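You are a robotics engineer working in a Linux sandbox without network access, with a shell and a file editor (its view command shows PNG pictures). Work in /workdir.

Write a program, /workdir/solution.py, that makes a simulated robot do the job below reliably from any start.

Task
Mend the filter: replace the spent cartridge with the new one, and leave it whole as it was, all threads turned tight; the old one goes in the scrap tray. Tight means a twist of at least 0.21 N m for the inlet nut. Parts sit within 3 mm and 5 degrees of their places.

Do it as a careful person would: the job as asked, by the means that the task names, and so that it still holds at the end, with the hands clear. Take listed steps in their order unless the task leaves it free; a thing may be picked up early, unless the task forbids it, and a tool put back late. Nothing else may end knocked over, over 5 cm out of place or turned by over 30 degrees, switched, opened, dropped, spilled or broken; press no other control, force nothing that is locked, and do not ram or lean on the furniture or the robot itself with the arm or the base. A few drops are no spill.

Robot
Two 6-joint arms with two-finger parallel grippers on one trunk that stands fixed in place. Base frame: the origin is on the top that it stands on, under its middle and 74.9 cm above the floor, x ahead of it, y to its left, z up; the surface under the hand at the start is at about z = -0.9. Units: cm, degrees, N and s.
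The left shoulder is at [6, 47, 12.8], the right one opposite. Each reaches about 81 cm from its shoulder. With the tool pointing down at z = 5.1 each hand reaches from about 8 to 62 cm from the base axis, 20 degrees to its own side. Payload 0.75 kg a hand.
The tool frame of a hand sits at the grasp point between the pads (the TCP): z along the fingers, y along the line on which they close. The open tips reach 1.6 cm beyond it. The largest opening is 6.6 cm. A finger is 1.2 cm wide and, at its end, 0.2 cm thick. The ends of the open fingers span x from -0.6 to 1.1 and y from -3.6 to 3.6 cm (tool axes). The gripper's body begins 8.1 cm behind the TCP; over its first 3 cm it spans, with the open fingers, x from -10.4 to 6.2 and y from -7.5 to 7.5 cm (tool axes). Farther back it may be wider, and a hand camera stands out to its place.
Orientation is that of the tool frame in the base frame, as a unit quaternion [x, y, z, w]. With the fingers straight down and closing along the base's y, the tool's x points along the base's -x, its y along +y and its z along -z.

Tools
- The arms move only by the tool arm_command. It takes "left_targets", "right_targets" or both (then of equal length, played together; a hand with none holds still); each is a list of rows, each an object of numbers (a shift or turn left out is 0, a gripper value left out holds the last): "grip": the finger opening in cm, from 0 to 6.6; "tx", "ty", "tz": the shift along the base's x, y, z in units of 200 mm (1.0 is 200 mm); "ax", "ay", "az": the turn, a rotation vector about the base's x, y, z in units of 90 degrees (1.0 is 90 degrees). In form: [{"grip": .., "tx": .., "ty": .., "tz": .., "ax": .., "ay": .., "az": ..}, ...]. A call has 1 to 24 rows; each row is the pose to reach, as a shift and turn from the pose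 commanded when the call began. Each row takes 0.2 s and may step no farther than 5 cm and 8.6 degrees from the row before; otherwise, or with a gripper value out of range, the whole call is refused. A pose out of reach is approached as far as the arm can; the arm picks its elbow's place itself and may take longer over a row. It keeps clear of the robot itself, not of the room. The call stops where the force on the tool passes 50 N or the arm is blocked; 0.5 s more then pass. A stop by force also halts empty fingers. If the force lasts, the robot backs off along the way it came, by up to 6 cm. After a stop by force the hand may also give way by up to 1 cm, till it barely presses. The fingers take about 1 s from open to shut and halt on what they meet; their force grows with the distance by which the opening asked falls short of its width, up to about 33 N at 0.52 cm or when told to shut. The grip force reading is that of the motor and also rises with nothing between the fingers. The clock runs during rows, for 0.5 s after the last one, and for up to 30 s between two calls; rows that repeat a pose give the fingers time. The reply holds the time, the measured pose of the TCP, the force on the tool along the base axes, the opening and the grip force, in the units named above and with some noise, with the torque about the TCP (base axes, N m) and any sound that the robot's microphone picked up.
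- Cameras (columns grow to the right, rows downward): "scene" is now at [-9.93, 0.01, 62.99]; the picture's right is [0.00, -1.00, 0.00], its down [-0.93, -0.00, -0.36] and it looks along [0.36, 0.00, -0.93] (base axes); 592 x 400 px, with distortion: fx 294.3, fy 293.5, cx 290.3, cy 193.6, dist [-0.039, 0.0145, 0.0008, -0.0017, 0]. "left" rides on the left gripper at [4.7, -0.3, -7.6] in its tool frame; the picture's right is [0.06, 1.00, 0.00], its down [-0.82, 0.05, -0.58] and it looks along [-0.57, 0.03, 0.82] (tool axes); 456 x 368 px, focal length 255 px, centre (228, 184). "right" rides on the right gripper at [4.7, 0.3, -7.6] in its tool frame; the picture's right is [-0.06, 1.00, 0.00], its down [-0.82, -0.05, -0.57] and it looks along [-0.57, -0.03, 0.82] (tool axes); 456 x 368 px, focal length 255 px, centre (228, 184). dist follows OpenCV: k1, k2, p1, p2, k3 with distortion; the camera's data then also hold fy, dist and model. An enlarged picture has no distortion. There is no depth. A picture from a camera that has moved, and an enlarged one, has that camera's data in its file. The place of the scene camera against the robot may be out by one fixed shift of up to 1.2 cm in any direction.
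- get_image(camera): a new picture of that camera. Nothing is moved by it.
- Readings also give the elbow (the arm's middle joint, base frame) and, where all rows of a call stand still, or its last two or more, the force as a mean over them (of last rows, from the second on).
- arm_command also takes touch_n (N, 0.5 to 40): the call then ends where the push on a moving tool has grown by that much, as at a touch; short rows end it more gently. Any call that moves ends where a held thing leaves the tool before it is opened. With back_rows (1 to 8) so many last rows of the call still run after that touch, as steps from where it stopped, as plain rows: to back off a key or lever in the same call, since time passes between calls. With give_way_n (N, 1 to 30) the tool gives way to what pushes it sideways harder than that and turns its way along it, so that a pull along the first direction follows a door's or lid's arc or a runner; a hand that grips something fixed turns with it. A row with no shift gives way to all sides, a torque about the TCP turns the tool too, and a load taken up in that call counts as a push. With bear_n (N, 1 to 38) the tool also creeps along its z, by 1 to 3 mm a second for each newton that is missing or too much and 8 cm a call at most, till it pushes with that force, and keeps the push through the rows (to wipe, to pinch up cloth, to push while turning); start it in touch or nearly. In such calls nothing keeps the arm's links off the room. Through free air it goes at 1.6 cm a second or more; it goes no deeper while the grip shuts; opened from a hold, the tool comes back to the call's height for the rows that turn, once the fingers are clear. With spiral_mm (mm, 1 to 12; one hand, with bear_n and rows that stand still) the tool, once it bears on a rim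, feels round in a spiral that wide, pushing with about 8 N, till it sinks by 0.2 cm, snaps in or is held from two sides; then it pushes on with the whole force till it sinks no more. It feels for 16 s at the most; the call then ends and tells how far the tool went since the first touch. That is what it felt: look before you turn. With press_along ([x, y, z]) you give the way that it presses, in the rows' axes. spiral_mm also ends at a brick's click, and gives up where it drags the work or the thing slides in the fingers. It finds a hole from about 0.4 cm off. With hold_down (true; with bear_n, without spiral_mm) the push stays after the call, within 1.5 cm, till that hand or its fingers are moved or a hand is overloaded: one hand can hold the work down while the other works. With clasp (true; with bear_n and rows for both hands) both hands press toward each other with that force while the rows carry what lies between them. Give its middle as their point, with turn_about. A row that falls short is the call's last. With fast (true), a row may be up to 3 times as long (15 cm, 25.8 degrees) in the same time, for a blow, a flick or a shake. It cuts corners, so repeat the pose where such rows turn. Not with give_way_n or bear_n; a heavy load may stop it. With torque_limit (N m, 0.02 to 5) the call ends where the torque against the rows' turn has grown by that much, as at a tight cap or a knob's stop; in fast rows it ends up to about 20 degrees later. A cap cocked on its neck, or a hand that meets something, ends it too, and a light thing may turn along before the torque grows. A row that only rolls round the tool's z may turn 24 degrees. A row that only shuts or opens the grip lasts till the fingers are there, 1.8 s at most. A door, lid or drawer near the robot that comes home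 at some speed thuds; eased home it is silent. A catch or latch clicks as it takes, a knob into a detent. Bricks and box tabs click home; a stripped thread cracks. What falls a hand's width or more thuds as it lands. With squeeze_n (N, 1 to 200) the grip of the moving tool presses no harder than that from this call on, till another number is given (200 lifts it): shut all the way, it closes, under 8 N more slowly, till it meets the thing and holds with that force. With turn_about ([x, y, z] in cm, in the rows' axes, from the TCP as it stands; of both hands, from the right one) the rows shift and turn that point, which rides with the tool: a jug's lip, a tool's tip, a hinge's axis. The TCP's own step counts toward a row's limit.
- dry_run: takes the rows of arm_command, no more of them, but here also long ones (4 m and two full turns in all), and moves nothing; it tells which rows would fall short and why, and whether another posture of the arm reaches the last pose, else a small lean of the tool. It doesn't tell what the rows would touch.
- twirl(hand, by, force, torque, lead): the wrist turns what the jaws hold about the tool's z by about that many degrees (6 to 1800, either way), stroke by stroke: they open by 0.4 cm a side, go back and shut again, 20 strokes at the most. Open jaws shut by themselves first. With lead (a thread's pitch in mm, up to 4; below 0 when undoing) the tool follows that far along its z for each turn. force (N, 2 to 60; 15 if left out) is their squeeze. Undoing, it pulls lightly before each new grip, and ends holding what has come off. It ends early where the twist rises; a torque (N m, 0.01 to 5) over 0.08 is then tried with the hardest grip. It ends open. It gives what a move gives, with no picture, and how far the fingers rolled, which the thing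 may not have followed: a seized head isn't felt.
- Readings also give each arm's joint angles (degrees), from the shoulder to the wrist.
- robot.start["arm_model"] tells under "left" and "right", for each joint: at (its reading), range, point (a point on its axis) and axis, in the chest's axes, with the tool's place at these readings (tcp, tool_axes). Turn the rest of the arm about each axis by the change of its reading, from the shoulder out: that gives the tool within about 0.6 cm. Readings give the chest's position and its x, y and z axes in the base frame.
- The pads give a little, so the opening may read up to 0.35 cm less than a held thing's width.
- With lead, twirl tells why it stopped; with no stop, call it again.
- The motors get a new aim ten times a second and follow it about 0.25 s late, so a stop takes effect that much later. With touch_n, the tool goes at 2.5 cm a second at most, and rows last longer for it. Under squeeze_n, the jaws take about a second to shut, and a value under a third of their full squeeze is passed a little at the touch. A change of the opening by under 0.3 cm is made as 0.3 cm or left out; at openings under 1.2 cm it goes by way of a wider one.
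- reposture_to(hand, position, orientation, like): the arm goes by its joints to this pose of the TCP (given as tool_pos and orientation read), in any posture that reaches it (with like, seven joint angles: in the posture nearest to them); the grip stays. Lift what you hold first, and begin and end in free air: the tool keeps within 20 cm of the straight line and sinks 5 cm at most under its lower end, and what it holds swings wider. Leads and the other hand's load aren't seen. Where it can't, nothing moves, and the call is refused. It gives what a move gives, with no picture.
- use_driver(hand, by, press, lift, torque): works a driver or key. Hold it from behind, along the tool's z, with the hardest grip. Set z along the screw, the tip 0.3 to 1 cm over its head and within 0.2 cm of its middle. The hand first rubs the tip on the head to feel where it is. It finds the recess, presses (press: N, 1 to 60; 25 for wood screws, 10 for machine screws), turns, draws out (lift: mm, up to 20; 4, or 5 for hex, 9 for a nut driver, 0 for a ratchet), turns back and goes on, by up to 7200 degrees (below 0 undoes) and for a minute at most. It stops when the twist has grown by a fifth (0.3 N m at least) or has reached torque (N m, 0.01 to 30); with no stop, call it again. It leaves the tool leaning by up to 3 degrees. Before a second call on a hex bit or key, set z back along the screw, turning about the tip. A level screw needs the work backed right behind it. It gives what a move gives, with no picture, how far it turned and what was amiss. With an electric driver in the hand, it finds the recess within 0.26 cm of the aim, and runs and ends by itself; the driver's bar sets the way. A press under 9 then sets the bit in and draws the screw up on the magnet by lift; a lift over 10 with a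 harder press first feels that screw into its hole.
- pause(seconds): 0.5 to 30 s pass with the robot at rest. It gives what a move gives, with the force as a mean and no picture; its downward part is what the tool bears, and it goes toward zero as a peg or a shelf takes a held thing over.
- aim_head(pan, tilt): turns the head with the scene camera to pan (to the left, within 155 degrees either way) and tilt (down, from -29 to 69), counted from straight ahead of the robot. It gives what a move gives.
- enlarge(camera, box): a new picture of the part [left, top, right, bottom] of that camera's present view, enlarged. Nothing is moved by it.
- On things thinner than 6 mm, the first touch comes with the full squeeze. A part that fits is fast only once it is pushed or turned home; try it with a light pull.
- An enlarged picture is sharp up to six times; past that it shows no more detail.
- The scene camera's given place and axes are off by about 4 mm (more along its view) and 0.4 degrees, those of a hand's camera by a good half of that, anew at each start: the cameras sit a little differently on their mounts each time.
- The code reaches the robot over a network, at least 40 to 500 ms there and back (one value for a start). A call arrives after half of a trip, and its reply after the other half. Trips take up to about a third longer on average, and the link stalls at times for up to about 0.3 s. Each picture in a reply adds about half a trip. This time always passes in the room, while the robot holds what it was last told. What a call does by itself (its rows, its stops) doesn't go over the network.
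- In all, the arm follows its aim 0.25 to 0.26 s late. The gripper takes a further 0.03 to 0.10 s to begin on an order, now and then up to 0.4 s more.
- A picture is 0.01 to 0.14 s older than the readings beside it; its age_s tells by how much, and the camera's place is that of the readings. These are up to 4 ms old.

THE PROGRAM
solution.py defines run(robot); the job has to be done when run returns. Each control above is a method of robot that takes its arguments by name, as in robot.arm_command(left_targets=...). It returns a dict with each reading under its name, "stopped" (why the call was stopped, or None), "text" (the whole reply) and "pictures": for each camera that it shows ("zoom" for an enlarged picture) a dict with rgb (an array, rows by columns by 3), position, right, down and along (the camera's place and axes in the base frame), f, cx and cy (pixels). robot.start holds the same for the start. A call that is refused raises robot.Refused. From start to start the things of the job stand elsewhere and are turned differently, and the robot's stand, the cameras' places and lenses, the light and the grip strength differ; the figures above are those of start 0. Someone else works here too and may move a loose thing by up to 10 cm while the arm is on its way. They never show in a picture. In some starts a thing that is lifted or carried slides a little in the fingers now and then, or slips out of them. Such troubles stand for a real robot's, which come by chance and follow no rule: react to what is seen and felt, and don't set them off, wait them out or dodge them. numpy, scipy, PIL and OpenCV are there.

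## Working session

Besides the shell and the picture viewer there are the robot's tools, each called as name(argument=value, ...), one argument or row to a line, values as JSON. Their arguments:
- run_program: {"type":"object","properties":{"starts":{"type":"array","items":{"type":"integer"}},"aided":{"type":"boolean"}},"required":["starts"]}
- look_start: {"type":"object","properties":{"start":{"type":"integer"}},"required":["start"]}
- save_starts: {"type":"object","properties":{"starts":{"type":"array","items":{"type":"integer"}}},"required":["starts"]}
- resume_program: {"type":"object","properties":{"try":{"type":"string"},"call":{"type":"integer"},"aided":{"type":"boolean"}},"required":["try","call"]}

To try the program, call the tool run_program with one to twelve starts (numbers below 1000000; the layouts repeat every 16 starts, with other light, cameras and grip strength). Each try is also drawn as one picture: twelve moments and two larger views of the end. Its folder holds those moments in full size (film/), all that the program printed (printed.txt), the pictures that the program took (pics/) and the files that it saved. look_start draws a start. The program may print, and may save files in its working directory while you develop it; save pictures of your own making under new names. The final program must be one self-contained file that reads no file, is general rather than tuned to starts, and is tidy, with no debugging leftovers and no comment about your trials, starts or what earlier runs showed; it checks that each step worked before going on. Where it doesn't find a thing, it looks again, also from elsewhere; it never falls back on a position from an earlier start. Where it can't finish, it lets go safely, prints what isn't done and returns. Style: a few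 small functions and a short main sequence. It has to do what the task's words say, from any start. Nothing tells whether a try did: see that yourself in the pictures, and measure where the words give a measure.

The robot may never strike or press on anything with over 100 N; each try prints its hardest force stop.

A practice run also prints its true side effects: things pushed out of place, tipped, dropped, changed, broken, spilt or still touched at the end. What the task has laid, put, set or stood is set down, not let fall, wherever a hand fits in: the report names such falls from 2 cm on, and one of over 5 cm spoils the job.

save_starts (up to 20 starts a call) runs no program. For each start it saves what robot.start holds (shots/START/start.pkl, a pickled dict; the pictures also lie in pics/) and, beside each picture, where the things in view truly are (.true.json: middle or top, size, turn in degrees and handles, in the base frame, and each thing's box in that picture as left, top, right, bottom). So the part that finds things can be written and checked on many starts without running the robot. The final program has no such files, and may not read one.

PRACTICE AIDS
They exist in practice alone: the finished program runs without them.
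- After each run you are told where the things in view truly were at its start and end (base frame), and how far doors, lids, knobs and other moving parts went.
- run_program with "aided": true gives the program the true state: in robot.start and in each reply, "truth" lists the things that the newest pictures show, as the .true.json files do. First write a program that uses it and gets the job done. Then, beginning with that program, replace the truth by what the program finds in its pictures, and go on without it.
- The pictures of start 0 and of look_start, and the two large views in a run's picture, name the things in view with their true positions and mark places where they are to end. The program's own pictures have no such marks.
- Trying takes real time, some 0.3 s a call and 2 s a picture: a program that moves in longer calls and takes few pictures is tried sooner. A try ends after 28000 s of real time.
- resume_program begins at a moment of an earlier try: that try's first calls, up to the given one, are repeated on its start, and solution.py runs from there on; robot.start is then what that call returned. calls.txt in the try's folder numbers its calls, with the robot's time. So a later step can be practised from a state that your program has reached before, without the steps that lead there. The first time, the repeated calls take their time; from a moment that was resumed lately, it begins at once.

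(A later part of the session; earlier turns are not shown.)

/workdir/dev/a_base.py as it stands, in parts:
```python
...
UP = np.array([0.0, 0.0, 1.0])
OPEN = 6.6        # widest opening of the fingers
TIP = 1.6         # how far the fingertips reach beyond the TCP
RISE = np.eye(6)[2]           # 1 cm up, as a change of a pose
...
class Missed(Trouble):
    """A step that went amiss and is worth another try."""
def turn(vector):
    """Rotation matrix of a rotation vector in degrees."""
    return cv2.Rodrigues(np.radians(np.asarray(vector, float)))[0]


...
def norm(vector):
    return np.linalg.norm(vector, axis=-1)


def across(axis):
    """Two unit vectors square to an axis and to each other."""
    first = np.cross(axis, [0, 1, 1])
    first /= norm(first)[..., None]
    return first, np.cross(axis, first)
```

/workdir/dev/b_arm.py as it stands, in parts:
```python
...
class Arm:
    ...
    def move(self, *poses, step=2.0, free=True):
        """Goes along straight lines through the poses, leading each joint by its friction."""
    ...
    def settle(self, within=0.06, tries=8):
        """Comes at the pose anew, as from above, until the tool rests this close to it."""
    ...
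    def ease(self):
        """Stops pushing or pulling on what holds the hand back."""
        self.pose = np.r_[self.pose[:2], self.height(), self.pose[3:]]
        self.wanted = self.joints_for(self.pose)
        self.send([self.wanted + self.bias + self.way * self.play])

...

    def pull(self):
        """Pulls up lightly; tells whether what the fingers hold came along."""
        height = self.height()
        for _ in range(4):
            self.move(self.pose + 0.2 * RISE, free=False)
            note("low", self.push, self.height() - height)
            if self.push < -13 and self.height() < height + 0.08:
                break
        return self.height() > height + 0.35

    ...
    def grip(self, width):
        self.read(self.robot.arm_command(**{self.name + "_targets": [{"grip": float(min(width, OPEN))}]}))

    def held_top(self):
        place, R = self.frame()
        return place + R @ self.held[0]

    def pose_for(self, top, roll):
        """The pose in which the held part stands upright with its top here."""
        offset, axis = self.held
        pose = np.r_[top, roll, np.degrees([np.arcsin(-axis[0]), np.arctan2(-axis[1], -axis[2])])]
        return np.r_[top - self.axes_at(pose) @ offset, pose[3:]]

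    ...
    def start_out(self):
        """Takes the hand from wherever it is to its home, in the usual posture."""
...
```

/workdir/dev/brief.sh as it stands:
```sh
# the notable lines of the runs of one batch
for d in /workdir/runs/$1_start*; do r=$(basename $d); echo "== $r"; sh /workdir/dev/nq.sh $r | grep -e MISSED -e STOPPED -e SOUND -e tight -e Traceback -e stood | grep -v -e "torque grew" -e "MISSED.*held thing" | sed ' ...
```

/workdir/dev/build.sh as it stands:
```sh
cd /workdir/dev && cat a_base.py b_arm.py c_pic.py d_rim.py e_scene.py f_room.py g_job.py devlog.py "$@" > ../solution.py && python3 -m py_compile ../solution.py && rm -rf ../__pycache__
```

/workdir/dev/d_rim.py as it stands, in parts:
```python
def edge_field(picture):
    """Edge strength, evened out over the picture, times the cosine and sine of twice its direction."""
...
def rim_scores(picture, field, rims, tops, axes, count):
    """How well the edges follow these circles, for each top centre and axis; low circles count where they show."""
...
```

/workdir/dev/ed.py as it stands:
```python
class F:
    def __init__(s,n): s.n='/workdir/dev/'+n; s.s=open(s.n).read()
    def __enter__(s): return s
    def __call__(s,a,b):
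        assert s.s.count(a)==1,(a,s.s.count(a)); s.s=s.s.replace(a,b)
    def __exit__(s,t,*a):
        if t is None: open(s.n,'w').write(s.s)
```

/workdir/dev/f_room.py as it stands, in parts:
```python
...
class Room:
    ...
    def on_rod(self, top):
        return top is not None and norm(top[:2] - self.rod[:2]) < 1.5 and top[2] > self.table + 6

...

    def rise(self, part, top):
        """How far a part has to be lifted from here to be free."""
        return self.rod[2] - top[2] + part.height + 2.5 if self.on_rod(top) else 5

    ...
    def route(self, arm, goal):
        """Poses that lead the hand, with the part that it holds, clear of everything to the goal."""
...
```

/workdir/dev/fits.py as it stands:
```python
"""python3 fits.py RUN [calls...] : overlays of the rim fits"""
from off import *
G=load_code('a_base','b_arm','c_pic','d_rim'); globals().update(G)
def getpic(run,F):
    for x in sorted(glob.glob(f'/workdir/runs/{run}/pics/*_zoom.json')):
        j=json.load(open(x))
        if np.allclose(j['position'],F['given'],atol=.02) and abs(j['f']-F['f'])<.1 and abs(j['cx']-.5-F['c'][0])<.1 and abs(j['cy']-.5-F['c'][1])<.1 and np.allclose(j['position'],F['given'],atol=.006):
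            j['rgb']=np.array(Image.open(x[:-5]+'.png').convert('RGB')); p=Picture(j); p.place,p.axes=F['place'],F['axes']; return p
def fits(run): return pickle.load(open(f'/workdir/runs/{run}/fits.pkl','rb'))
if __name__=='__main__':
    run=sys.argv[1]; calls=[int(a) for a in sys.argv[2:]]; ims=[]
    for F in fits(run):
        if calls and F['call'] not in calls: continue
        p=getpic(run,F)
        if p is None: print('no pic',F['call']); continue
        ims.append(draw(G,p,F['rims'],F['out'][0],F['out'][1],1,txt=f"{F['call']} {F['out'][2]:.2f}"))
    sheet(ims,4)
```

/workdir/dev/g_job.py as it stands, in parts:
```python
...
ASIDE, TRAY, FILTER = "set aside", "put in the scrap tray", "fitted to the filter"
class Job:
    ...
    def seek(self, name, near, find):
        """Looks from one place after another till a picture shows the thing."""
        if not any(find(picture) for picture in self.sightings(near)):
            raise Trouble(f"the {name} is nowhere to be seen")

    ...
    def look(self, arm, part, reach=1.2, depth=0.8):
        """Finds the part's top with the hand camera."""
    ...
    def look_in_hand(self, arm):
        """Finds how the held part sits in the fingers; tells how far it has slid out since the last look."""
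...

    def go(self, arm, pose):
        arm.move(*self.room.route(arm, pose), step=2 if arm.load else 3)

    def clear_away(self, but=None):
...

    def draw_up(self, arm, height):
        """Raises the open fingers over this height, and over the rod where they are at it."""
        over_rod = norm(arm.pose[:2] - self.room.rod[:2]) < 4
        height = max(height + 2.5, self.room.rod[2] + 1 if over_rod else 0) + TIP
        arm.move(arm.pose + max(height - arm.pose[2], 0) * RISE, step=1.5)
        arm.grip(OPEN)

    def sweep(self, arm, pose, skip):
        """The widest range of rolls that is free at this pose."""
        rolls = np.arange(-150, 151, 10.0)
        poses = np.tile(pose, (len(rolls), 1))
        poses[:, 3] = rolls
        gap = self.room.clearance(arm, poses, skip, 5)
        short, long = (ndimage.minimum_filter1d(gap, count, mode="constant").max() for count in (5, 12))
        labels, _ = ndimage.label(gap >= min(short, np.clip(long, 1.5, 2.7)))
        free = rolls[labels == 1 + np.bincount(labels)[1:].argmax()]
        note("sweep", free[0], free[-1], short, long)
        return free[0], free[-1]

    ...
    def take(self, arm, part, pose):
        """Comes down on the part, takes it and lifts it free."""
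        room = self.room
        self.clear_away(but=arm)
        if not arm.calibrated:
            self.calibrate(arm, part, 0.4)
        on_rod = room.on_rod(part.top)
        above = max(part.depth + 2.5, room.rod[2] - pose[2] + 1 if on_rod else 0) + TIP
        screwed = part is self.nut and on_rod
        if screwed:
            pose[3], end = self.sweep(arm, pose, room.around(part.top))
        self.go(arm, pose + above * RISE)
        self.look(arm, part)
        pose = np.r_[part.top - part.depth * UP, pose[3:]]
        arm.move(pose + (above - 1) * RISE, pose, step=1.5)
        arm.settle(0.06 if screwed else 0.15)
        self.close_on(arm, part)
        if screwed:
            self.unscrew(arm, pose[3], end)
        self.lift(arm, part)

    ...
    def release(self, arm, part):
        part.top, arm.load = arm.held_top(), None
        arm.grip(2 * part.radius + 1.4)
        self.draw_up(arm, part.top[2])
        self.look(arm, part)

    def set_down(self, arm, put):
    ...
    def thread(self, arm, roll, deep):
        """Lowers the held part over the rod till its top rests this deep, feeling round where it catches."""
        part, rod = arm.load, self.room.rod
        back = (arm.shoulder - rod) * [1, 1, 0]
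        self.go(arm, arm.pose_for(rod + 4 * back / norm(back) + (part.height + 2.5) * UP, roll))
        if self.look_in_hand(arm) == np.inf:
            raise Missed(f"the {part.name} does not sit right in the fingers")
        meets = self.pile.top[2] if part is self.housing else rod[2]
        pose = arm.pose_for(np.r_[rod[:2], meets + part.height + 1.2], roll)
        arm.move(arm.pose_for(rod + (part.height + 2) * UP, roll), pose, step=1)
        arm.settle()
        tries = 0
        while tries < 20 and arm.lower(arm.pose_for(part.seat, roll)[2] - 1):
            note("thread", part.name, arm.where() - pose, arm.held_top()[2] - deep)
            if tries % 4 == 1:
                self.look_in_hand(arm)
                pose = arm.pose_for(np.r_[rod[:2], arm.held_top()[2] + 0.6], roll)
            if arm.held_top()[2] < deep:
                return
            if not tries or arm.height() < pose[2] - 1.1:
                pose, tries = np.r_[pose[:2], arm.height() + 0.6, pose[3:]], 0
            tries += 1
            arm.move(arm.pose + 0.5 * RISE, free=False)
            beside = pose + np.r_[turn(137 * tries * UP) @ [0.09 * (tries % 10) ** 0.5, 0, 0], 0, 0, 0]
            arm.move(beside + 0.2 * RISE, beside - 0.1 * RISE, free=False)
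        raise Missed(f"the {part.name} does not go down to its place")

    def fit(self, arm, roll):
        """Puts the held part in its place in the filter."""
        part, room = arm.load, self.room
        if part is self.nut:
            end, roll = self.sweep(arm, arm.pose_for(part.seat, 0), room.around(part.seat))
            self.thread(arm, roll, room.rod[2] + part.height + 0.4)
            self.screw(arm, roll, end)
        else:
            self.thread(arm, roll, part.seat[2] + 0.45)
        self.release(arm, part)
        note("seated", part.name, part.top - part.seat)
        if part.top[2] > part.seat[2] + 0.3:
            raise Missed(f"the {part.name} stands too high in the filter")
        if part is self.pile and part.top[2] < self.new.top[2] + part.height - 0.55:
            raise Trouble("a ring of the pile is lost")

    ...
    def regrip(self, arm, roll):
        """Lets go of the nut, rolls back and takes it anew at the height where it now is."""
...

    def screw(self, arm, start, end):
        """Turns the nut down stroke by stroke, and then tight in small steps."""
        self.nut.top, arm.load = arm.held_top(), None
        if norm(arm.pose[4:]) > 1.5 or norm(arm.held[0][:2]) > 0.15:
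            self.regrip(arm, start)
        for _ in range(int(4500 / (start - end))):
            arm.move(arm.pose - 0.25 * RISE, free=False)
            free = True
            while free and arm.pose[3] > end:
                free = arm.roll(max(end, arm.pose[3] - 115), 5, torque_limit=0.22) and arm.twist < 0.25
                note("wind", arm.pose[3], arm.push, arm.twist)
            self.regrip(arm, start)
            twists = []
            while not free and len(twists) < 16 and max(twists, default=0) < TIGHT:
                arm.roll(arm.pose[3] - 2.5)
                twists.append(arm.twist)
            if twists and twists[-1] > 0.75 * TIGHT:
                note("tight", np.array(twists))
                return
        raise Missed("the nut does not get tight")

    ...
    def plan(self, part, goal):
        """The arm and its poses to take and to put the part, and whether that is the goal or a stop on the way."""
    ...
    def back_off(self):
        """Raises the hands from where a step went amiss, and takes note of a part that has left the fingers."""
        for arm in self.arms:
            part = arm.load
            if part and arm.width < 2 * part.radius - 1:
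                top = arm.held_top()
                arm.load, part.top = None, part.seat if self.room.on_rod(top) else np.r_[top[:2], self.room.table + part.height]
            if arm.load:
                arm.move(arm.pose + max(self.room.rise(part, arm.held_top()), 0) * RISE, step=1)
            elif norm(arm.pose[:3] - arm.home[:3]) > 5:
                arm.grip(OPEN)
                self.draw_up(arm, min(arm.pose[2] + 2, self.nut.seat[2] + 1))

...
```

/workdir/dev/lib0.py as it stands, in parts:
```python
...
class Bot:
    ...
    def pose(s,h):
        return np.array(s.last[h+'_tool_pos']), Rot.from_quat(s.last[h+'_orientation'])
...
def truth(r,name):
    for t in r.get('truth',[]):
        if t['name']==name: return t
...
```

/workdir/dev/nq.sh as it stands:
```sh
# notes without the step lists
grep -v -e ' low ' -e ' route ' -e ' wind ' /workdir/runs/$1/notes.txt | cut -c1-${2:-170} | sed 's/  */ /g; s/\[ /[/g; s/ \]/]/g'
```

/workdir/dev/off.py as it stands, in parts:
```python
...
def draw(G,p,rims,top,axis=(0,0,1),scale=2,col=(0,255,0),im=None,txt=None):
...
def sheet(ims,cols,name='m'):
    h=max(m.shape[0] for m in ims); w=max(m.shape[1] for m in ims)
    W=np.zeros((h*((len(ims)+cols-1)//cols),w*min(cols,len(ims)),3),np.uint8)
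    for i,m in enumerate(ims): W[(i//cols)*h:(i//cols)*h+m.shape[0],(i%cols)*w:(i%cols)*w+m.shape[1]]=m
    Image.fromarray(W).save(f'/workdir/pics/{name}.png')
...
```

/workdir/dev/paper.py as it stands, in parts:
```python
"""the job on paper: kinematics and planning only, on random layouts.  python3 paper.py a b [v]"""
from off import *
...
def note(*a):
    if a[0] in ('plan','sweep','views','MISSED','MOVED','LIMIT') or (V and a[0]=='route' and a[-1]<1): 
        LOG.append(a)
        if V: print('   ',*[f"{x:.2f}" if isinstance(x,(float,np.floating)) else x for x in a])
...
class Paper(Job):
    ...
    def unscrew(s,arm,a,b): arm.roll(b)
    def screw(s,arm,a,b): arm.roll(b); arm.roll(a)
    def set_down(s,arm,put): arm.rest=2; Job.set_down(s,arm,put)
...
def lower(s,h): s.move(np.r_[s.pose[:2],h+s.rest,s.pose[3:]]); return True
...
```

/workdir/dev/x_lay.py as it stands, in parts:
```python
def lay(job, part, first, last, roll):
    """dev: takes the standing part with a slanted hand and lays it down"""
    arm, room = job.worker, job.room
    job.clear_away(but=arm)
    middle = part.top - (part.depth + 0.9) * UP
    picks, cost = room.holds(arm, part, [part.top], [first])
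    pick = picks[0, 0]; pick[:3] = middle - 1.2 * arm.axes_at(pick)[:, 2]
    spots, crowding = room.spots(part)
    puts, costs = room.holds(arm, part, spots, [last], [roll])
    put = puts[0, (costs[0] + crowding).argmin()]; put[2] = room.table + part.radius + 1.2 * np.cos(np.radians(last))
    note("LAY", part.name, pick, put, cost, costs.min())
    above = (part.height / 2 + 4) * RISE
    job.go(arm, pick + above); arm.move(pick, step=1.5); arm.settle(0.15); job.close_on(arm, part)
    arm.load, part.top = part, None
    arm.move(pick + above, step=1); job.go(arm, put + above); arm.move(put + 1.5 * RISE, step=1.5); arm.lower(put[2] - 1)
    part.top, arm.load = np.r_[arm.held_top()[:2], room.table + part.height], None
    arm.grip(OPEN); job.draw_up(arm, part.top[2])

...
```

```bash
cd /workdir/dev; cat > x_nut.py <<'E'

def _run(robot):
    job = Job(robot)
    for arm in job.arms:
        arm.start_out()
    job.seek("filter", None, job.locate_filter)
    arm, nut, room = job.worker, job.nut, job.room
    _, pick, _, _ = job.plan(nut, ASIDE)
    job.take(arm, nut, pick)
    rod = room.rod.copy()
    def tr():
        t = robot.truth['inlet nut']; return t['centre'], t['yaw'], t['tilt']
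    for start, off in ((150, 0), (60, 0), (-30, 0), (150, .2), (100, -.3), (150, .35), (150, -.45)):
        room.rod = rod + [off, 0, 0]
        job.thread(arm, start, rod[2] + nut.height + 0.6)
        note("X contact", start, off, tr(), arm.held_top() - rod)
        top = np.r_[room.rod[:2], arm.held_top()[2] - 0.2]
        roll = start
        while roll > -150:
            arm.move(arm.pose_for(top, roll), arm.pose_for(top, roll - 30), arm.pose_for(top, roll - 60), free=False); roll -= 60
            a = arm.held_top() - rod, arm.push, arm.twist, tr()
            came = arm.pull()
            note("X turned", roll, *a, came)
            if not came:
                break
        while not came:
            arm.ease()
            arm.move(arm.pose_for(arm.held_top(), roll + 45), free=False); roll += 45
            came = arm.pull()
            note("X back", roll, tr(), came)
            if roll > 165:
                job.regrip(arm, -100); roll = -100; arm.load, nut.top = nut, None
        arm.move(arm.pose + 3 * RISE)
E
sh build.sh x_nut.py
```

```text
(no output)
```

run_program(
  starts=[120,113],
  aided=true,
)

```text
start 120: the program ran to its end; ended at 264 s after 139 calls; force stops 0; side effects: sf nut is still touched; picture: runs/042_start120/film.png
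truly, at the start (base frame, cm): new cartridge middle [17.5, 6.9, 1.8], turned -60.0 degrees; filter housing middle [13.8, -11.4, 8.8], turned 100.0 degrees; inlet nut middle [13.8, -11.4, 14.8], turned 40.0 degrees; scrap top [10.4, 23.6, 0.4], turned 100.0 degrees; scrap tray middle [10.4, 23.6, 1.7], turned 100.0 degrees
truly, at the end (base frame, cm): new cartridge middle [17.5, 6.9, 1.8], turned -60.0 degrees; filter housing middle [13.8, -11.4, 8.8], turned 100.0 degrees; inlet nut middle [13.7, -11.4, 15.6], turned -3.0 degrees; scrap top [10.4, 23.6, 0.4], turned 100.0 degrees; leaflet middle [-17.6, -12.3, 13.7], turned 96.0 degrees; scrap tray middle [10.4, 23.6, 1.7], turned 100.0 degrees
<run_path>.Missed: the right hand did not get there (out of reach)

start 113: the program ran to its end; ended at 264 s after 119 calls; force stops 0; side effects: sf nut is still touched; picture: runs/042_start113/film.png
truly, at the start (base frame, cm): new cartridge middle [8.6, -9.6, 1.2], turned -152.0 degrees; filter housing middle [17.4, 9.0, 7.8], turned -94.0 degrees; inlet nut middle [17.4, 9.0, 13.7], turned 126.0 degrees; scrap top [12.1, -25.8, -0.2], turned -94.0 degrees; leaflet middle [44.8, 6.5, 13.4], turned -114.0 degrees; scrap tray middle [12.1, -25.8, 1.1], turned -94.0 degrees
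truly, at the end (base frame, cm): new cartridge middle [8.6, -9.6, 1.2], turned -152.0 degrees; filter housing middle [17.4, 9.0, 7.8], turned -94.0 degrees; inlet nut middle [17.3, 9.0, 14.3], turned -155.0 degrees; scrap top [12.1, -25.8, -0.2], turned -94.0 degrees; leaflet middle [44.8, 6.5, 13.4], turned -114.0 degrees; scrap tray middle [12.1, -25.8, 1.1], turned -94.0 degrees
<run_path>.Missed: the left hand did not get there (out of reach)
```

```bash
cd /workdir/dev; for s in 120 113; do sh nq.sh 042_start$s | grep -e " X " -e STOP -e SOUND -e Error -e Missed| cut -c1-150; done
```

```text
[131] X contact 150 0 ([13.8, -11.4, 15.6], -26.0, 0) [0.12 0.01 2.43]
[133] X turned 90 [0.07 -0.12 2.41] 3.50 0.06 ([13.8, -11.4, 15.6], -86.0, 0) False
[137] X back 135 ([13.8, -11.4, 15.6], -42.0, 0) False
 raise Missed(f"the {self.name} hand did not get there ({stop})")
<run_path>.Missed: the right hand did not get there (out of reach)
[111] X contact 150 0 ([17.4, 9.0, 14.1], -179.0, 0) [-0.04 0.02 2.13]
[114] X turned 90 [-0.01 0.06 2.1] 6.90 0.03 ([17.4, 9.0, 14.1], 121.0, 0) False
[117] X back 135 ([17.4, 9.0, 14.1], 166.0, 0) False
 raise Missed(f"the {self.name} hand did not get there ({stop})")
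<run_path>.Missed: the left hand did not get there (out of reach)
```

```bash
cd /workdir/dev; python3 - <<'E'
from ed import F
with F('x_nut.py') as rep:
    rep("((150, 0), (60, 0), (-30, 0), (150, .2), (100, -.3), (150, .35), (150, -.45))","((40, 0), (-20, 0), (-80, 0), (0, .2), (30, -.3), (-50, .35), (0, -.45), (20, 0))")
    rep("""        while roll > -150:
            arm.move(arm.pose_for(top, roll), arm.pose_for(top, roll - 30), arm.pose_for(top, roll - 60), free=False); roll -= 60
""","""        for by in (0, 20, 40):
            arm.move(arm.pose_for(top, roll), arm.pose_for(top, roll - by), free=False); roll -= by
""")
    rep("roll + 45), free=False); roll += 45","roll + 30), free=False); roll += 30")
    rep("if roll > 165:","if roll > 120 and not came:")
E
sh build.sh x_nut.py
```

```text
(no output)
```

run_program(
  starts=[120,113],
  aided=true,
)

```text
start 120: the program ran to its end; ended at 578 s after 356 calls; force stops 0; side effects: sf nut is still touched; picture: runs/043_start120/film.png
truly, at the start (base frame, cm): new cartridge middle [17.5, 6.9, 1.8], turned -60.0 degrees; filter housing middle [13.8, -11.4, 8.8], turned 100.0 degrees; inlet nut middle [13.8, -11.4, 14.8], turned 40.0 degrees; scrap top [10.4, 23.6, 0.4], turned 100.0 degrees; scrap tray middle [10.4, 23.6, 1.7], turned 100.0 degrees
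truly, at the end (base frame, cm): new cartridge middle [17.5, 6.9, 1.8], turned -60.0 degrees; filter housing middle [13.8, -11.4, 8.8], turned 100.0 degrees; inlet nut middle [13.7, -11.5, 19.3], turned -150.0 degrees; scrap top [10.4, 23.6, 0.4], turned 100.0 degrees; leaflet middle [-17.6, -12.3, 13.7], turned 96.0 degrees; scrap tray middle [10.4, 23.6, 1.7], turned 100.0 degrees

start 113: the program ran to its end; ended at 627 s after 327 calls; force stops 0; side effects: sf nut is still touched; picture: runs/043_start113/film.png
truly, at the start (base frame, cm): new cartridge middle [8.6, -9.6, 1.2], turned -152.0 degrees; filter housing middle [17.4, 9.0, 7.8], turned -94.0 degrees; inlet nut middle [17.4, 9.0, 13.7], turned 126.0 degrees; scrap top [12.1, -25.8, -0.2], turned -94.0 degrees; leaflet middle [44.8, 6.5, 13.4], turned -114.0 degrees; scrap tray middle [12.1, -25.8, 1.1], turned -94.0 degrees
truly, at the end (base frame, cm): new cartridge middle [8.6, -9.6, 1.2], turned -152.0 degrees; filter housing middle [17.4, 9.0, 7.8], turned -94.0 degrees; inlet nut middle [17.3, 9.0, 17.7], turned 62.0 degrees; scrap top [12.1, -25.8, -0.2], turned -94.0 degrees; leaflet middle [44.8, 6.5, 13.4], turned -114.0 degrees; scrap tray middle [12.1, -25.8, 1.1], turned -94.0 degrees
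```

```bash
cd /workdir/dev; for s in 120 113; do sh nq.sh 043_start$s | grep -e " X " -e STOP -e SOUND -e Error -e Missed| cut -c1-150; done
```

```text
[139] X contact 40 0 ([13.8, -11.4, 15.6], -138.0, 0) [0.04 -0.06 2.34]
[144] X turned 40 [0.04 -0.06 2.34] 11.90 0.04 ([13.8, -11.4, 15.6], -138.0, 0) True
[147] X turned 20 [0.02 -0.12 2.35] 3.80 0.02 ([13.8, -11.4, 15.6], -156.0, 0) False
[153] X back 50 ([13.8, -11.5, 16.3], -126.0, 0) True
[171] X contact -20 0 ([13.8, -11.4, 15.6], 165.0, 0) [-0.01 -0.02 2.35]
[176] X turned -20 [-0.01 -0.02 2.35] 14.30 0.02 ([13.8, -11.4, 15.6], 165.0, 0) True
[179] X turned -40 [0.04 0.03 2.35] 0.50 0.06 ([13.8, -11.4, 15.6], 141.0, 0) False
[185] X back -10 ([13.8, -11.4, 16.3], 171.0, 0) True
[197] X contact -80 0 ([13.9, -11.4, 15.7], 101.0, 4) [0.02 0.04 2.61]
[202] X turned -80 [0.02 0.04 2.61] 11.60 -0.02 ([13.9, -11.4, 15.7], 101.0, 4) True
[206] X turned -100 [0. -0.02 2.53] 1.40 0.04 ([13.8, -11.4, 15.6], 83.0, 0) False
[212] X back -70 ([13.8, -11.3, 16.3], 113.0, 0) True
[223] X contact 0 0.20 ([14.0, -11.3, 15.7], -178.0, 1) [0.25 0.03 2.4]
[228] X turned 0 [0.25 0.03 2.4] 8.30 0.05 ([14.0, -11.3, 15.7], -178.0, 1) True
[233] X turned -20 [0.21 0.05 2.4] -3.20 0.06 ([14.0, -11.3, 15.7], 163.0, 0) True
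[236] X turned -60 [-0.03 0.01 2.29] -1.70 0.03 ([13.8, -11.4, 15.6], 123.0, 0) False
[240] X back -30 ([13.8, -11.4, 15.6], 152.0, 0) False
[246] X back 0 ([13.8, -11.3, 16.3], -178.0, 0) True
[261] X contact 30 -0.30 ([13.3, -11.2, 15.7], -148.0, 1) [-0.43 0.1 2.58]
[266] X turned 30 [-0.43 0.1 2.58] 10.10 0.01 ([13.3, -11.2, 15.7], -148.0, 1) True
[271] X turned 10 [-0.39 0.09 2.58] 3.30 0.05 ([13.3, -11.2, 15.7], -168.0, 1) True
[276] X turned -30 [-0.45 0.07 2.58] 2.00 0.05 ([13.4, -11.2, 15.7], 152.0, 1) True
[287] X contact -50 0.35 ([14.2, -11.3, 15.7], 130.0, 1) [0.43 0.02 2.45]
[292] X turned -50 [0.43 0.03 2.45] 11.80 -0.01 ([14.2, -11.3, 15.7], 130.0, 1) True
[297] X turned -70 [0.51 0.02 2.42] 3.70 0.05 ([14.3, -11.3, 15.7], 111.0, 1) True
[302] X turned -110 [0.39 -0.02 2.45] 3.70 0.01 ([14.2, -11.4, 15.7], 71.0, 1) True
[314] X contact 0 -0.45 ([13.3, -11.2, 15.7], -178.0, 1) [-0.46 0.02 2.4]
[319] X turned 0 [-0.46 0.02 2.4] 8.60 0.01 ([13.3, -11.2, 15.7], -178.0, 1) True
[324] X turned -20 [-0.32 0.09 2.44] 8.30 0.07 ([13.5, -11.2, 15.7], 162.0, 1) True
[329] X turned -60 [-0.4 -0.03 2.42] -1.00 0.05 ([13.5, -11.3, 15.7], 122.0, 1) True
[342] X contact 20 0 ([13.8, -11.4, 15.6], -159.0, 0) [0.02 -0.08 2.5]
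[347] X turned 20 [0.02 -0.07 2.5] 16.20 0.03 ([13.8, -11.4, 15.6], -159.0, 0) True
[349] X turned 0 [-0. -0.07 2.68] 8.60 0.01 ([13.8, -11.4, 15.6], -180.0, 0) False
[355] X back 30 ([13.7, -11.4, 16.2], -149.0, 2) True
[111] X contact 40 0 ([17.4, 9.0, 14.1], 72.0, 0) [-0.05 0.04 2.09]
[116] X turned 40 [-0.05 0.04 2.09] 15.10 0.02 ([17.4, 9.0, 14.1], 72.0, 0) True
[119] X turned 20 [-0.04 0.06 2.08] 7.30 0.08 ([17.4, 9.0, 14.1], 52.0, 0) False
[125] X back 50 ([17.2, 9.0, 14.8], 82.0, 0) True
[144] X contact -20 0 ([17.4, 9.0, 14.1], 12.0, 0) [-0.03 -0.11 1.95]
[149] X turned -20 [-0.02 -0.11 1.95] 11.90 0.03 ([17.4, 9.0, 14.1], 12.0, 0) False
[155] X back 10 ([17.1, 9.1, 15.0], 42.0, 0) True
[174] X contact -80 0 ([17.4, 9.0, 14.1], -48.0, 0) [0.01 0.03 1.94]
[179] X turned -80 [0.02 0.03 1.94] 7.90 0.04 ([17.4, 9.0, 14.1], -48.0, 0) True
[182] X turned -100 [-0.01 -0.01 1.94] 6.20 0.04 ([17.4, 9.0, 14.1], -68.0, 0) False
[188] X back -70 ([17.3, 9.0, 14.9], -38.0, 0) True
[199] X contact 0 0.20 ([17.6, 8.8, 14.4], 32.0, 2) [0.19 -0.04 2.22]
[204] X turned 0 [0.19 -0.03 2.23] 10.90 0.03 ([17.6, 8.8, 14.4], 32.0, 2) True
[209] X turned -20 [0.05 -0.04 2.23] 2.10 0.04 ([17.4, 8.8, 14.4], 12.0, 2) True
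[214] X turned -60 [0.14 0.12 2.18] -3.20 0.00 ([17.5, 9.0, 14.3], -28.0, 2) True
[230] X contact 30 -0.30 ([17.0, 8.8, 14.4], 62.0, 1) [-0.33 -0.15 2.16]
[235] X turned 30 [-0.33 -0.15 2.16] 11.80 0.03 ([17.0, 8.8, 14.4], 62.0, 1) True
[240] X turned 10 [-0.36 -0.12 2.14] 10.70 0.06 ([17.0, 8.8, 14.4], 42.0, 1) True
[245] X turned -30 [-0.46 -0.14 2.16] 6.90 0.06 ([16.9, 8.8, 14.4], 2.0, 1) True
[256] X contact -50 0.35 ([17.7, 8.8, 14.4], -18.0, 2) [0.38 -0.08 2.21]
[261] X turned -50 [0.38 -0.08 2.21] 9.50 0.00 ([17.7, 8.8, 14.4], -18.0, 2) True
[266] X turned -70 [0.38 -0.07 2.21] -0.90 0.04 ([17.7, 8.8, 14.4], -37.0, 2) True
[271] X turned -110 [0.4 -0.08 2.23] 0.80 0.04 ([17.7, 8.8, 14.4], -78.0, 1) True
[285] X contact 0 -0.45 ([16.9, 8.9, 14.4], 32.0, 1) [-0.45 -0.02 2.2]
[290] X turned 0 [-0.44 -0.04 2.2] 13.60 0.06 ([16.9, 8.8, 14.4], 32.0, 1) True
[295] X turned -20 [-0.56 -0.12 2.22] 9.40 0.09 ([16.8, 8.8, 14.4], 12.0, 1) True
[300] X turned -60 [-0.47 0.05 2.21] -0.20 0.01 ([16.9, 8.9, 14.4], -28.0, 1) True
[313] X contact 20 0 ([17.4, 9.0, 14.1], 52.0, 0) [-0.03 0.06 2.]
[318] X turned 20 [-0.02 0.06 2.] 16.00 0.04 ([17.4, 9.0, 14.1], 52.0, 0) True
[320] X turned 0 [-0.01 0.08 2.] 1.40 0.03 ([17.4, 9.0, 14.1], 32.0, 0) False
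[326] X back 30 ([17.3, 8.9, 14.8], 62.0, 1) True
```

```bash
cd /workdir/dev; python3 - <<'E'
from ed import F
with F('g_job.py') as rep:
    rep('''            beside = pose + np.r_[turn(137 * tries * UP) @ [0.09 * (tries % 10) ** 0.5, 0, 0], 0, 0, 0]
''','''            beside = pose + np.r_[spiral(tries), 0, 0, 0]
''')
    rep('''            self.thread(arm, roll, room.rod[2] + part.height + 0.4)
''','''            self.thread(arm, roll, room.rod[2] + part.height + 0.8)
            self.engage(arm, roll)
''')
    rep('''    def screw(self, arm, start, end):
        """Turns the nut down stroke by stroke, and then tight in small steps."""
        self.nut.top, arm.load = arm.held_top(), None
        if norm(arm.pose[4:]) > 1.5 or norm(arm.held[0][:2]) > 0.15:
            self.regrip(arm, start)
''','''    def engage(self, arm, roll):
        """Turns the nut a little on the rod's tip, here and there, till the thread holds it against a light pull."""
        top = middle = np.r_[self.room.rod[:2], arm.held_top()[2]]
        for tries in range(16):
            self.nut.top, arm.load = top, None
            arm.move(arm.pose_for(top - 0.25 * UP, roll), arm.pose_for(top - 0.25 * UP, roll - 35), free=False)
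            if not arm.pull():
                return
            note("NOT ENGAGED", tries)
            self.nut.top, arm.load, top = None, self.nut, middle + spiral(tries)
            self.look_in_hand(arm)
            arm.move(arm.pose_for(top + 0.8 * UP, roll))
            arm.settle()
            arm.lower(arm.pose[2] - 1.5)
            top[2] = arm.held_top()[2]
        raise Missed("the nut does not take the thread")

    def screw(self, arm, start, end):
        """Turns the nut down stroke by stroke, and then tight in small steps."""
        self.regrip(arm, start)
''')
with F('a_base.py') as rep:
    rep('''def across(axis):''','''def spiral(number):
    """The sideways shift of a try with this number, on a spiral that begins anew after ten tries."""
    return turn(137 * number * UP) @ [0.09 * (number % 10) ** 0.5, 0, 0]


def across(axis):''')
E
sed -i 's/-e stood/-e stood -e ENGAGED/' brief.sh; sh build.sh; grep -h "thread [hpn]" ../runs/04[01]*/notes.txt | awk '{print $3, $NF}' | awk '{printf "%s:%s ", substr($1,1,1), $2}'; echo; for r in ../runs/039* ../runs/04[01]*; do grep -h -e " look " -e " in hand " $r/notes.txt | sed 's/\] \[[^]]*\] \([0-9.]*\).*/] \1/' | awk -v r=$(basename $r) '$NF<0.72 && $NF>0.2 {print r,$1,$2,$3,$4,$NF}'; done
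```

```text
n:-0.70 p:-0.67 h:0.60 h:0.65 h:0.49 h:0.24 h:0.58 h:0.49 h:-0.68 n:-0.63 p:-0.56 h:-0.61 n:8.74 n:8.76 n:8.74 n:-0.76 p:-0.66 h:4.07 h:4.08 h:3.88 h:3.97 h:3.90 h:3.93 h:0.65 h:0.65 h:-0.73 n:-0.31 p:-0.33 h:-0.30 n:-0.48 p:-0.43 h:-0.42 n:-0.42 p:-0.37 h:7.97 h:8.00 h:7.93 h:7.97 h:7.96 h:0.83 h:0.92 h:0.92 h:0.79 h:0.83 h:-0.29 n:-0.50 p:-0.46 h:-0.46 n:-0.39 p:-0.35 h:-0.36 n:-0.41 p:-0.44 h:-0.36 n:-0.48 p:-0.42 h:6.07 h:0.82 h:-0.45 n:-0.37 p:-0.39 h:-0.29 n:-0.41 p:-0.37 h:-0.37 n:-0.26 p:-0.26 h:6.06 h:6.07 h:6.06 h:-0.27 n:-0.48 p:-0.46 h:-0.48 n:-0.57 p:-0.48 h:-0.45 n:-0.52 p:-0.45 h:-0.38 n:-0.33 p:-0.33 h:6.98 h:-0.28 h:0.17 h:0.12 h:0.13 h:0.14 n:-0.41 p:-0.36 h:4.30 h:4.31 h:1.05 h:-0.21 h:0.14 h:0.13 h:0.11 h:0.09 h:0.26 h:0.24 h:0.21 h:0.23 n:-0.37 p:-0.37 h:-0.36 n:-0.48 p:4.92 p:4.96 p:-0.46 h:4.06 h:4.06 h:4.13 h:4.15 h:4.16 h:4.15 h:4.13 h:4.22 h:4.14 h:4.16 h:0.90 h:0.96 h:-0.42 n:-0.44 p:-0.40 h:-0.46 n:-0.44 p:-0.36 h:7.94 h:7.99 h:-0.42 n:8.85 n:8.85 n:8.68 n:-0.38 p:-0.34 h:0.92 h:-0.31 n:-0.44 p:-0.42 h:8.09 h:-0.35 
039_start34 [231] look spent cartridge 0.68
039_start86 [214] look spent cartridge 0.66
039_start96 [246] look spent cartridge 0.67
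040_start101 [209] look spent cartridge 0.61
040_start102 [219] look spent cartridge 0.47
040_start104 [227] look spent cartridge 0.66
040_start106 [220] look spent cartridge 0.66
040_start107 [246] look spent cartridge 0.68
040_start107 [340] look new cartridge 0.30
040_start107 [385] in hand new 0.41
040_start107 [405] look new cartridge 0.65
040_start110 [774] look spent cartridge 0.62
040_start98 [244] look spent cartridge 0.67
041_start120 [228] look spent cartridge 0.58
041_start136 [229] look spent cartridge 0.58
```

```bash
cd /workdir/dev; cat > t22.py <<'E'
from fits import *
ims=[]
for run,c in (('040_start102',219),('041_start120',228),('041_start136',229),('040_start101',209),('040_start110',774),('040_start104',227)):
    for F in fits(run):
        if F['call']==c:
            p=getpic(run,F)
            if p is None: continue
            f=edge_field(p); print(run,[round(float(rim_scores(p,f,F['rims'][i:i+1],F['out'][0][None],F['out'][1][None],72)[0]),2) for i in range(5)],p.focal/norm(p.place-F['top']))
            ims.append(draw(G,p,F['rims'],F['out'][0],F['out'][1],1,txt=f"{F['call']} {F['out'][2]:.2f}"))
sheet(ims,3)
E
python3 t22.py
```

```text
040_start102 [0.75, 0.49, 0.32, 0.49, 0.0] [43.07 43.07]
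041_start120 [0.83, 0.59, 0.46, 0.66, 0.0] [42.69 42.69]
041_start136 [0.92, 0.64, 0.63, 0.37, 0.0] [41.96 41.96]
040_start101 [0.78, 0.79, 0.74, 0.38, 0.0] [43.29 43.29]
040_start110 [0.8, 0.58, 0.62, 0.74, 0.0] [43.16 43.16]
040_start104 [0.96, 0.73, 0.65, 0.58, 0.0] [41.8 41.8]
```

View /workdir/pics/m.png

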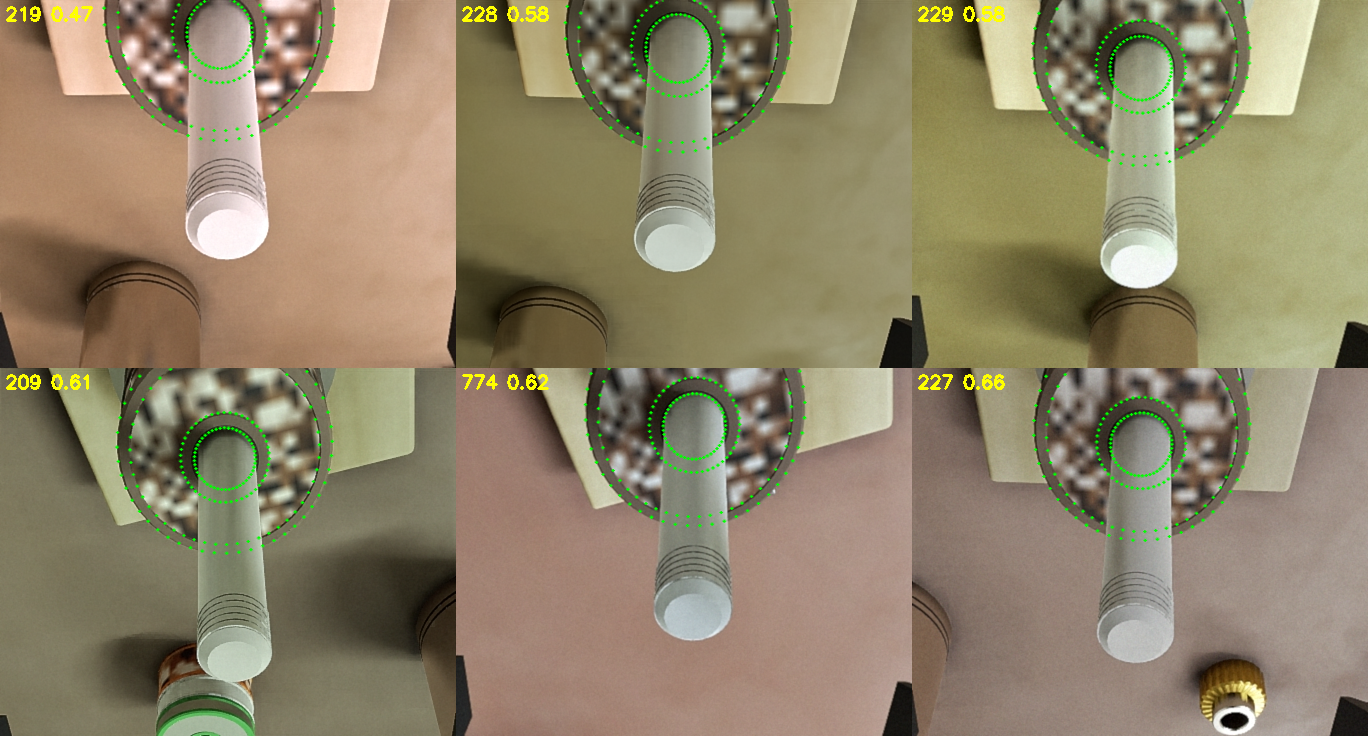

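```bash
cd /workdir/dev; python3 - <<'E'
from ed import F
with F('g_job.py') as rep:
    s=rep.s
    a=s.index('    def draw_up('); b=s.index('    def sweep(')
    rep(s[a:b],'')
    rep('''        on_rod = room.on_rod(part.top)
        above = max(part.depth + 2.5, room.rod[2] - pose[2] + 1 if on_rod else 0) + TIP
        screwed = part is self.nut and on_rod
''','''        screwed = part is self.nut and room.on_rod(part.top)
''')
    rep('''        self.go(arm, pose + above * RISE)
        self.look(arm, part)
        pose = np.r_[part.top - part.depth * UP, pose[3:]]
        arm.move(pose + (above - 1) * RISE, pose, step=1.5)
''','''        above = part.depth + TIP + 2.5
        self.go(arm, pose + max(above, room.headroom(pose) + TIP - pose[2]) * RISE, pose + above * RISE)
        self.look(arm, part)
        pose = np.r_[part.top - part.depth * UP, pose[3:]]
        arm.move(pose + (above - 1) * RISE, pose, step=1.5)
''')
    rep('''    def go(self, arm, pose):
        arm.move(*self.room.route(arm, pose), step=2 if arm.load else 3)
''','''    def go(self, arm, pose, *onward):
        arm.move(*self.room.route(arm, pose), *onward, step=2 if arm.load else 3)
''')
    rep('''        self.draw_up(arm, part.top[2])
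        self.look(arm, part)
''','''        arm.draw_up(part.top[2] + 2.5)
        arm.grip(OPEN)
        self.look(arm, part)
        arm.draw_up(self.room.headroom(arm.pose))
''')
    rep('''                self.draw_up(arm, min(arm.pose[2] + 2, self.nut.seat[2] + 1))''',
        '''                arm.draw_up(np.clip(arm.pose[2] + 4.5, self.room.headroom(arm.pose), self.nut.seat[2] + 3.5))''')
with F('b_arm.py') as rep:
    rep('''    def pull(self):''','''    def draw_up(self, height):
        """Raises the fingertips to this height, if they are lower."""
        if self.pose[2] < height + TIP:
            self.move(self.pose + (height + TIP - self.pose[2]) * RISE, step=1.5)

    def pull(self):''')
with F('f_room.py') as rep:
    rep('''    def rise(self, part, top):''','''    def headroom(self, place):
        """The height from which the fingertips may go sideways here."""
        return self.rod[2] + 1.5 if norm(place[:2] - self.rod[:2]) < 4 else self.table

    def rise(self, part, top):''')
with F('x_lay.py') as rep:
    rep("job.draw_up(arm, part.top[2])","arm.draw_up(part.top[2] + 2.5)")
with F('paper.py') as rep:
    rep("    def screw(s,arm,a,b)","    def engage(s,arm,a): pass\n    def screw(s,arm,a,b)")
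E
sh build.sh; python3 paper.py 0 4
```

```text
0 ok f [14.46  7.22] new [ 5.81 14.48] leaf 19 plans 8 worst ('pile of rings', 3) sweep [300] [] 
1 ok f [ 6.73 13.67] new [15.13  8.87] leaf 18 plans 9 worst ('spent cartridge', 6) sweep [300] [] 
2 ok f [ 11.45 -12.81] new [ -1.1 -11. ] leaf 16 plans 8 worst ('spent cartridge', 6) sweep [300] [] 
3 ok f [ 9.07 -6.45] new [4.97 8.35] leaf 16 plans 9 worst ('new cartridge', 7) sweep [200] [] 
```

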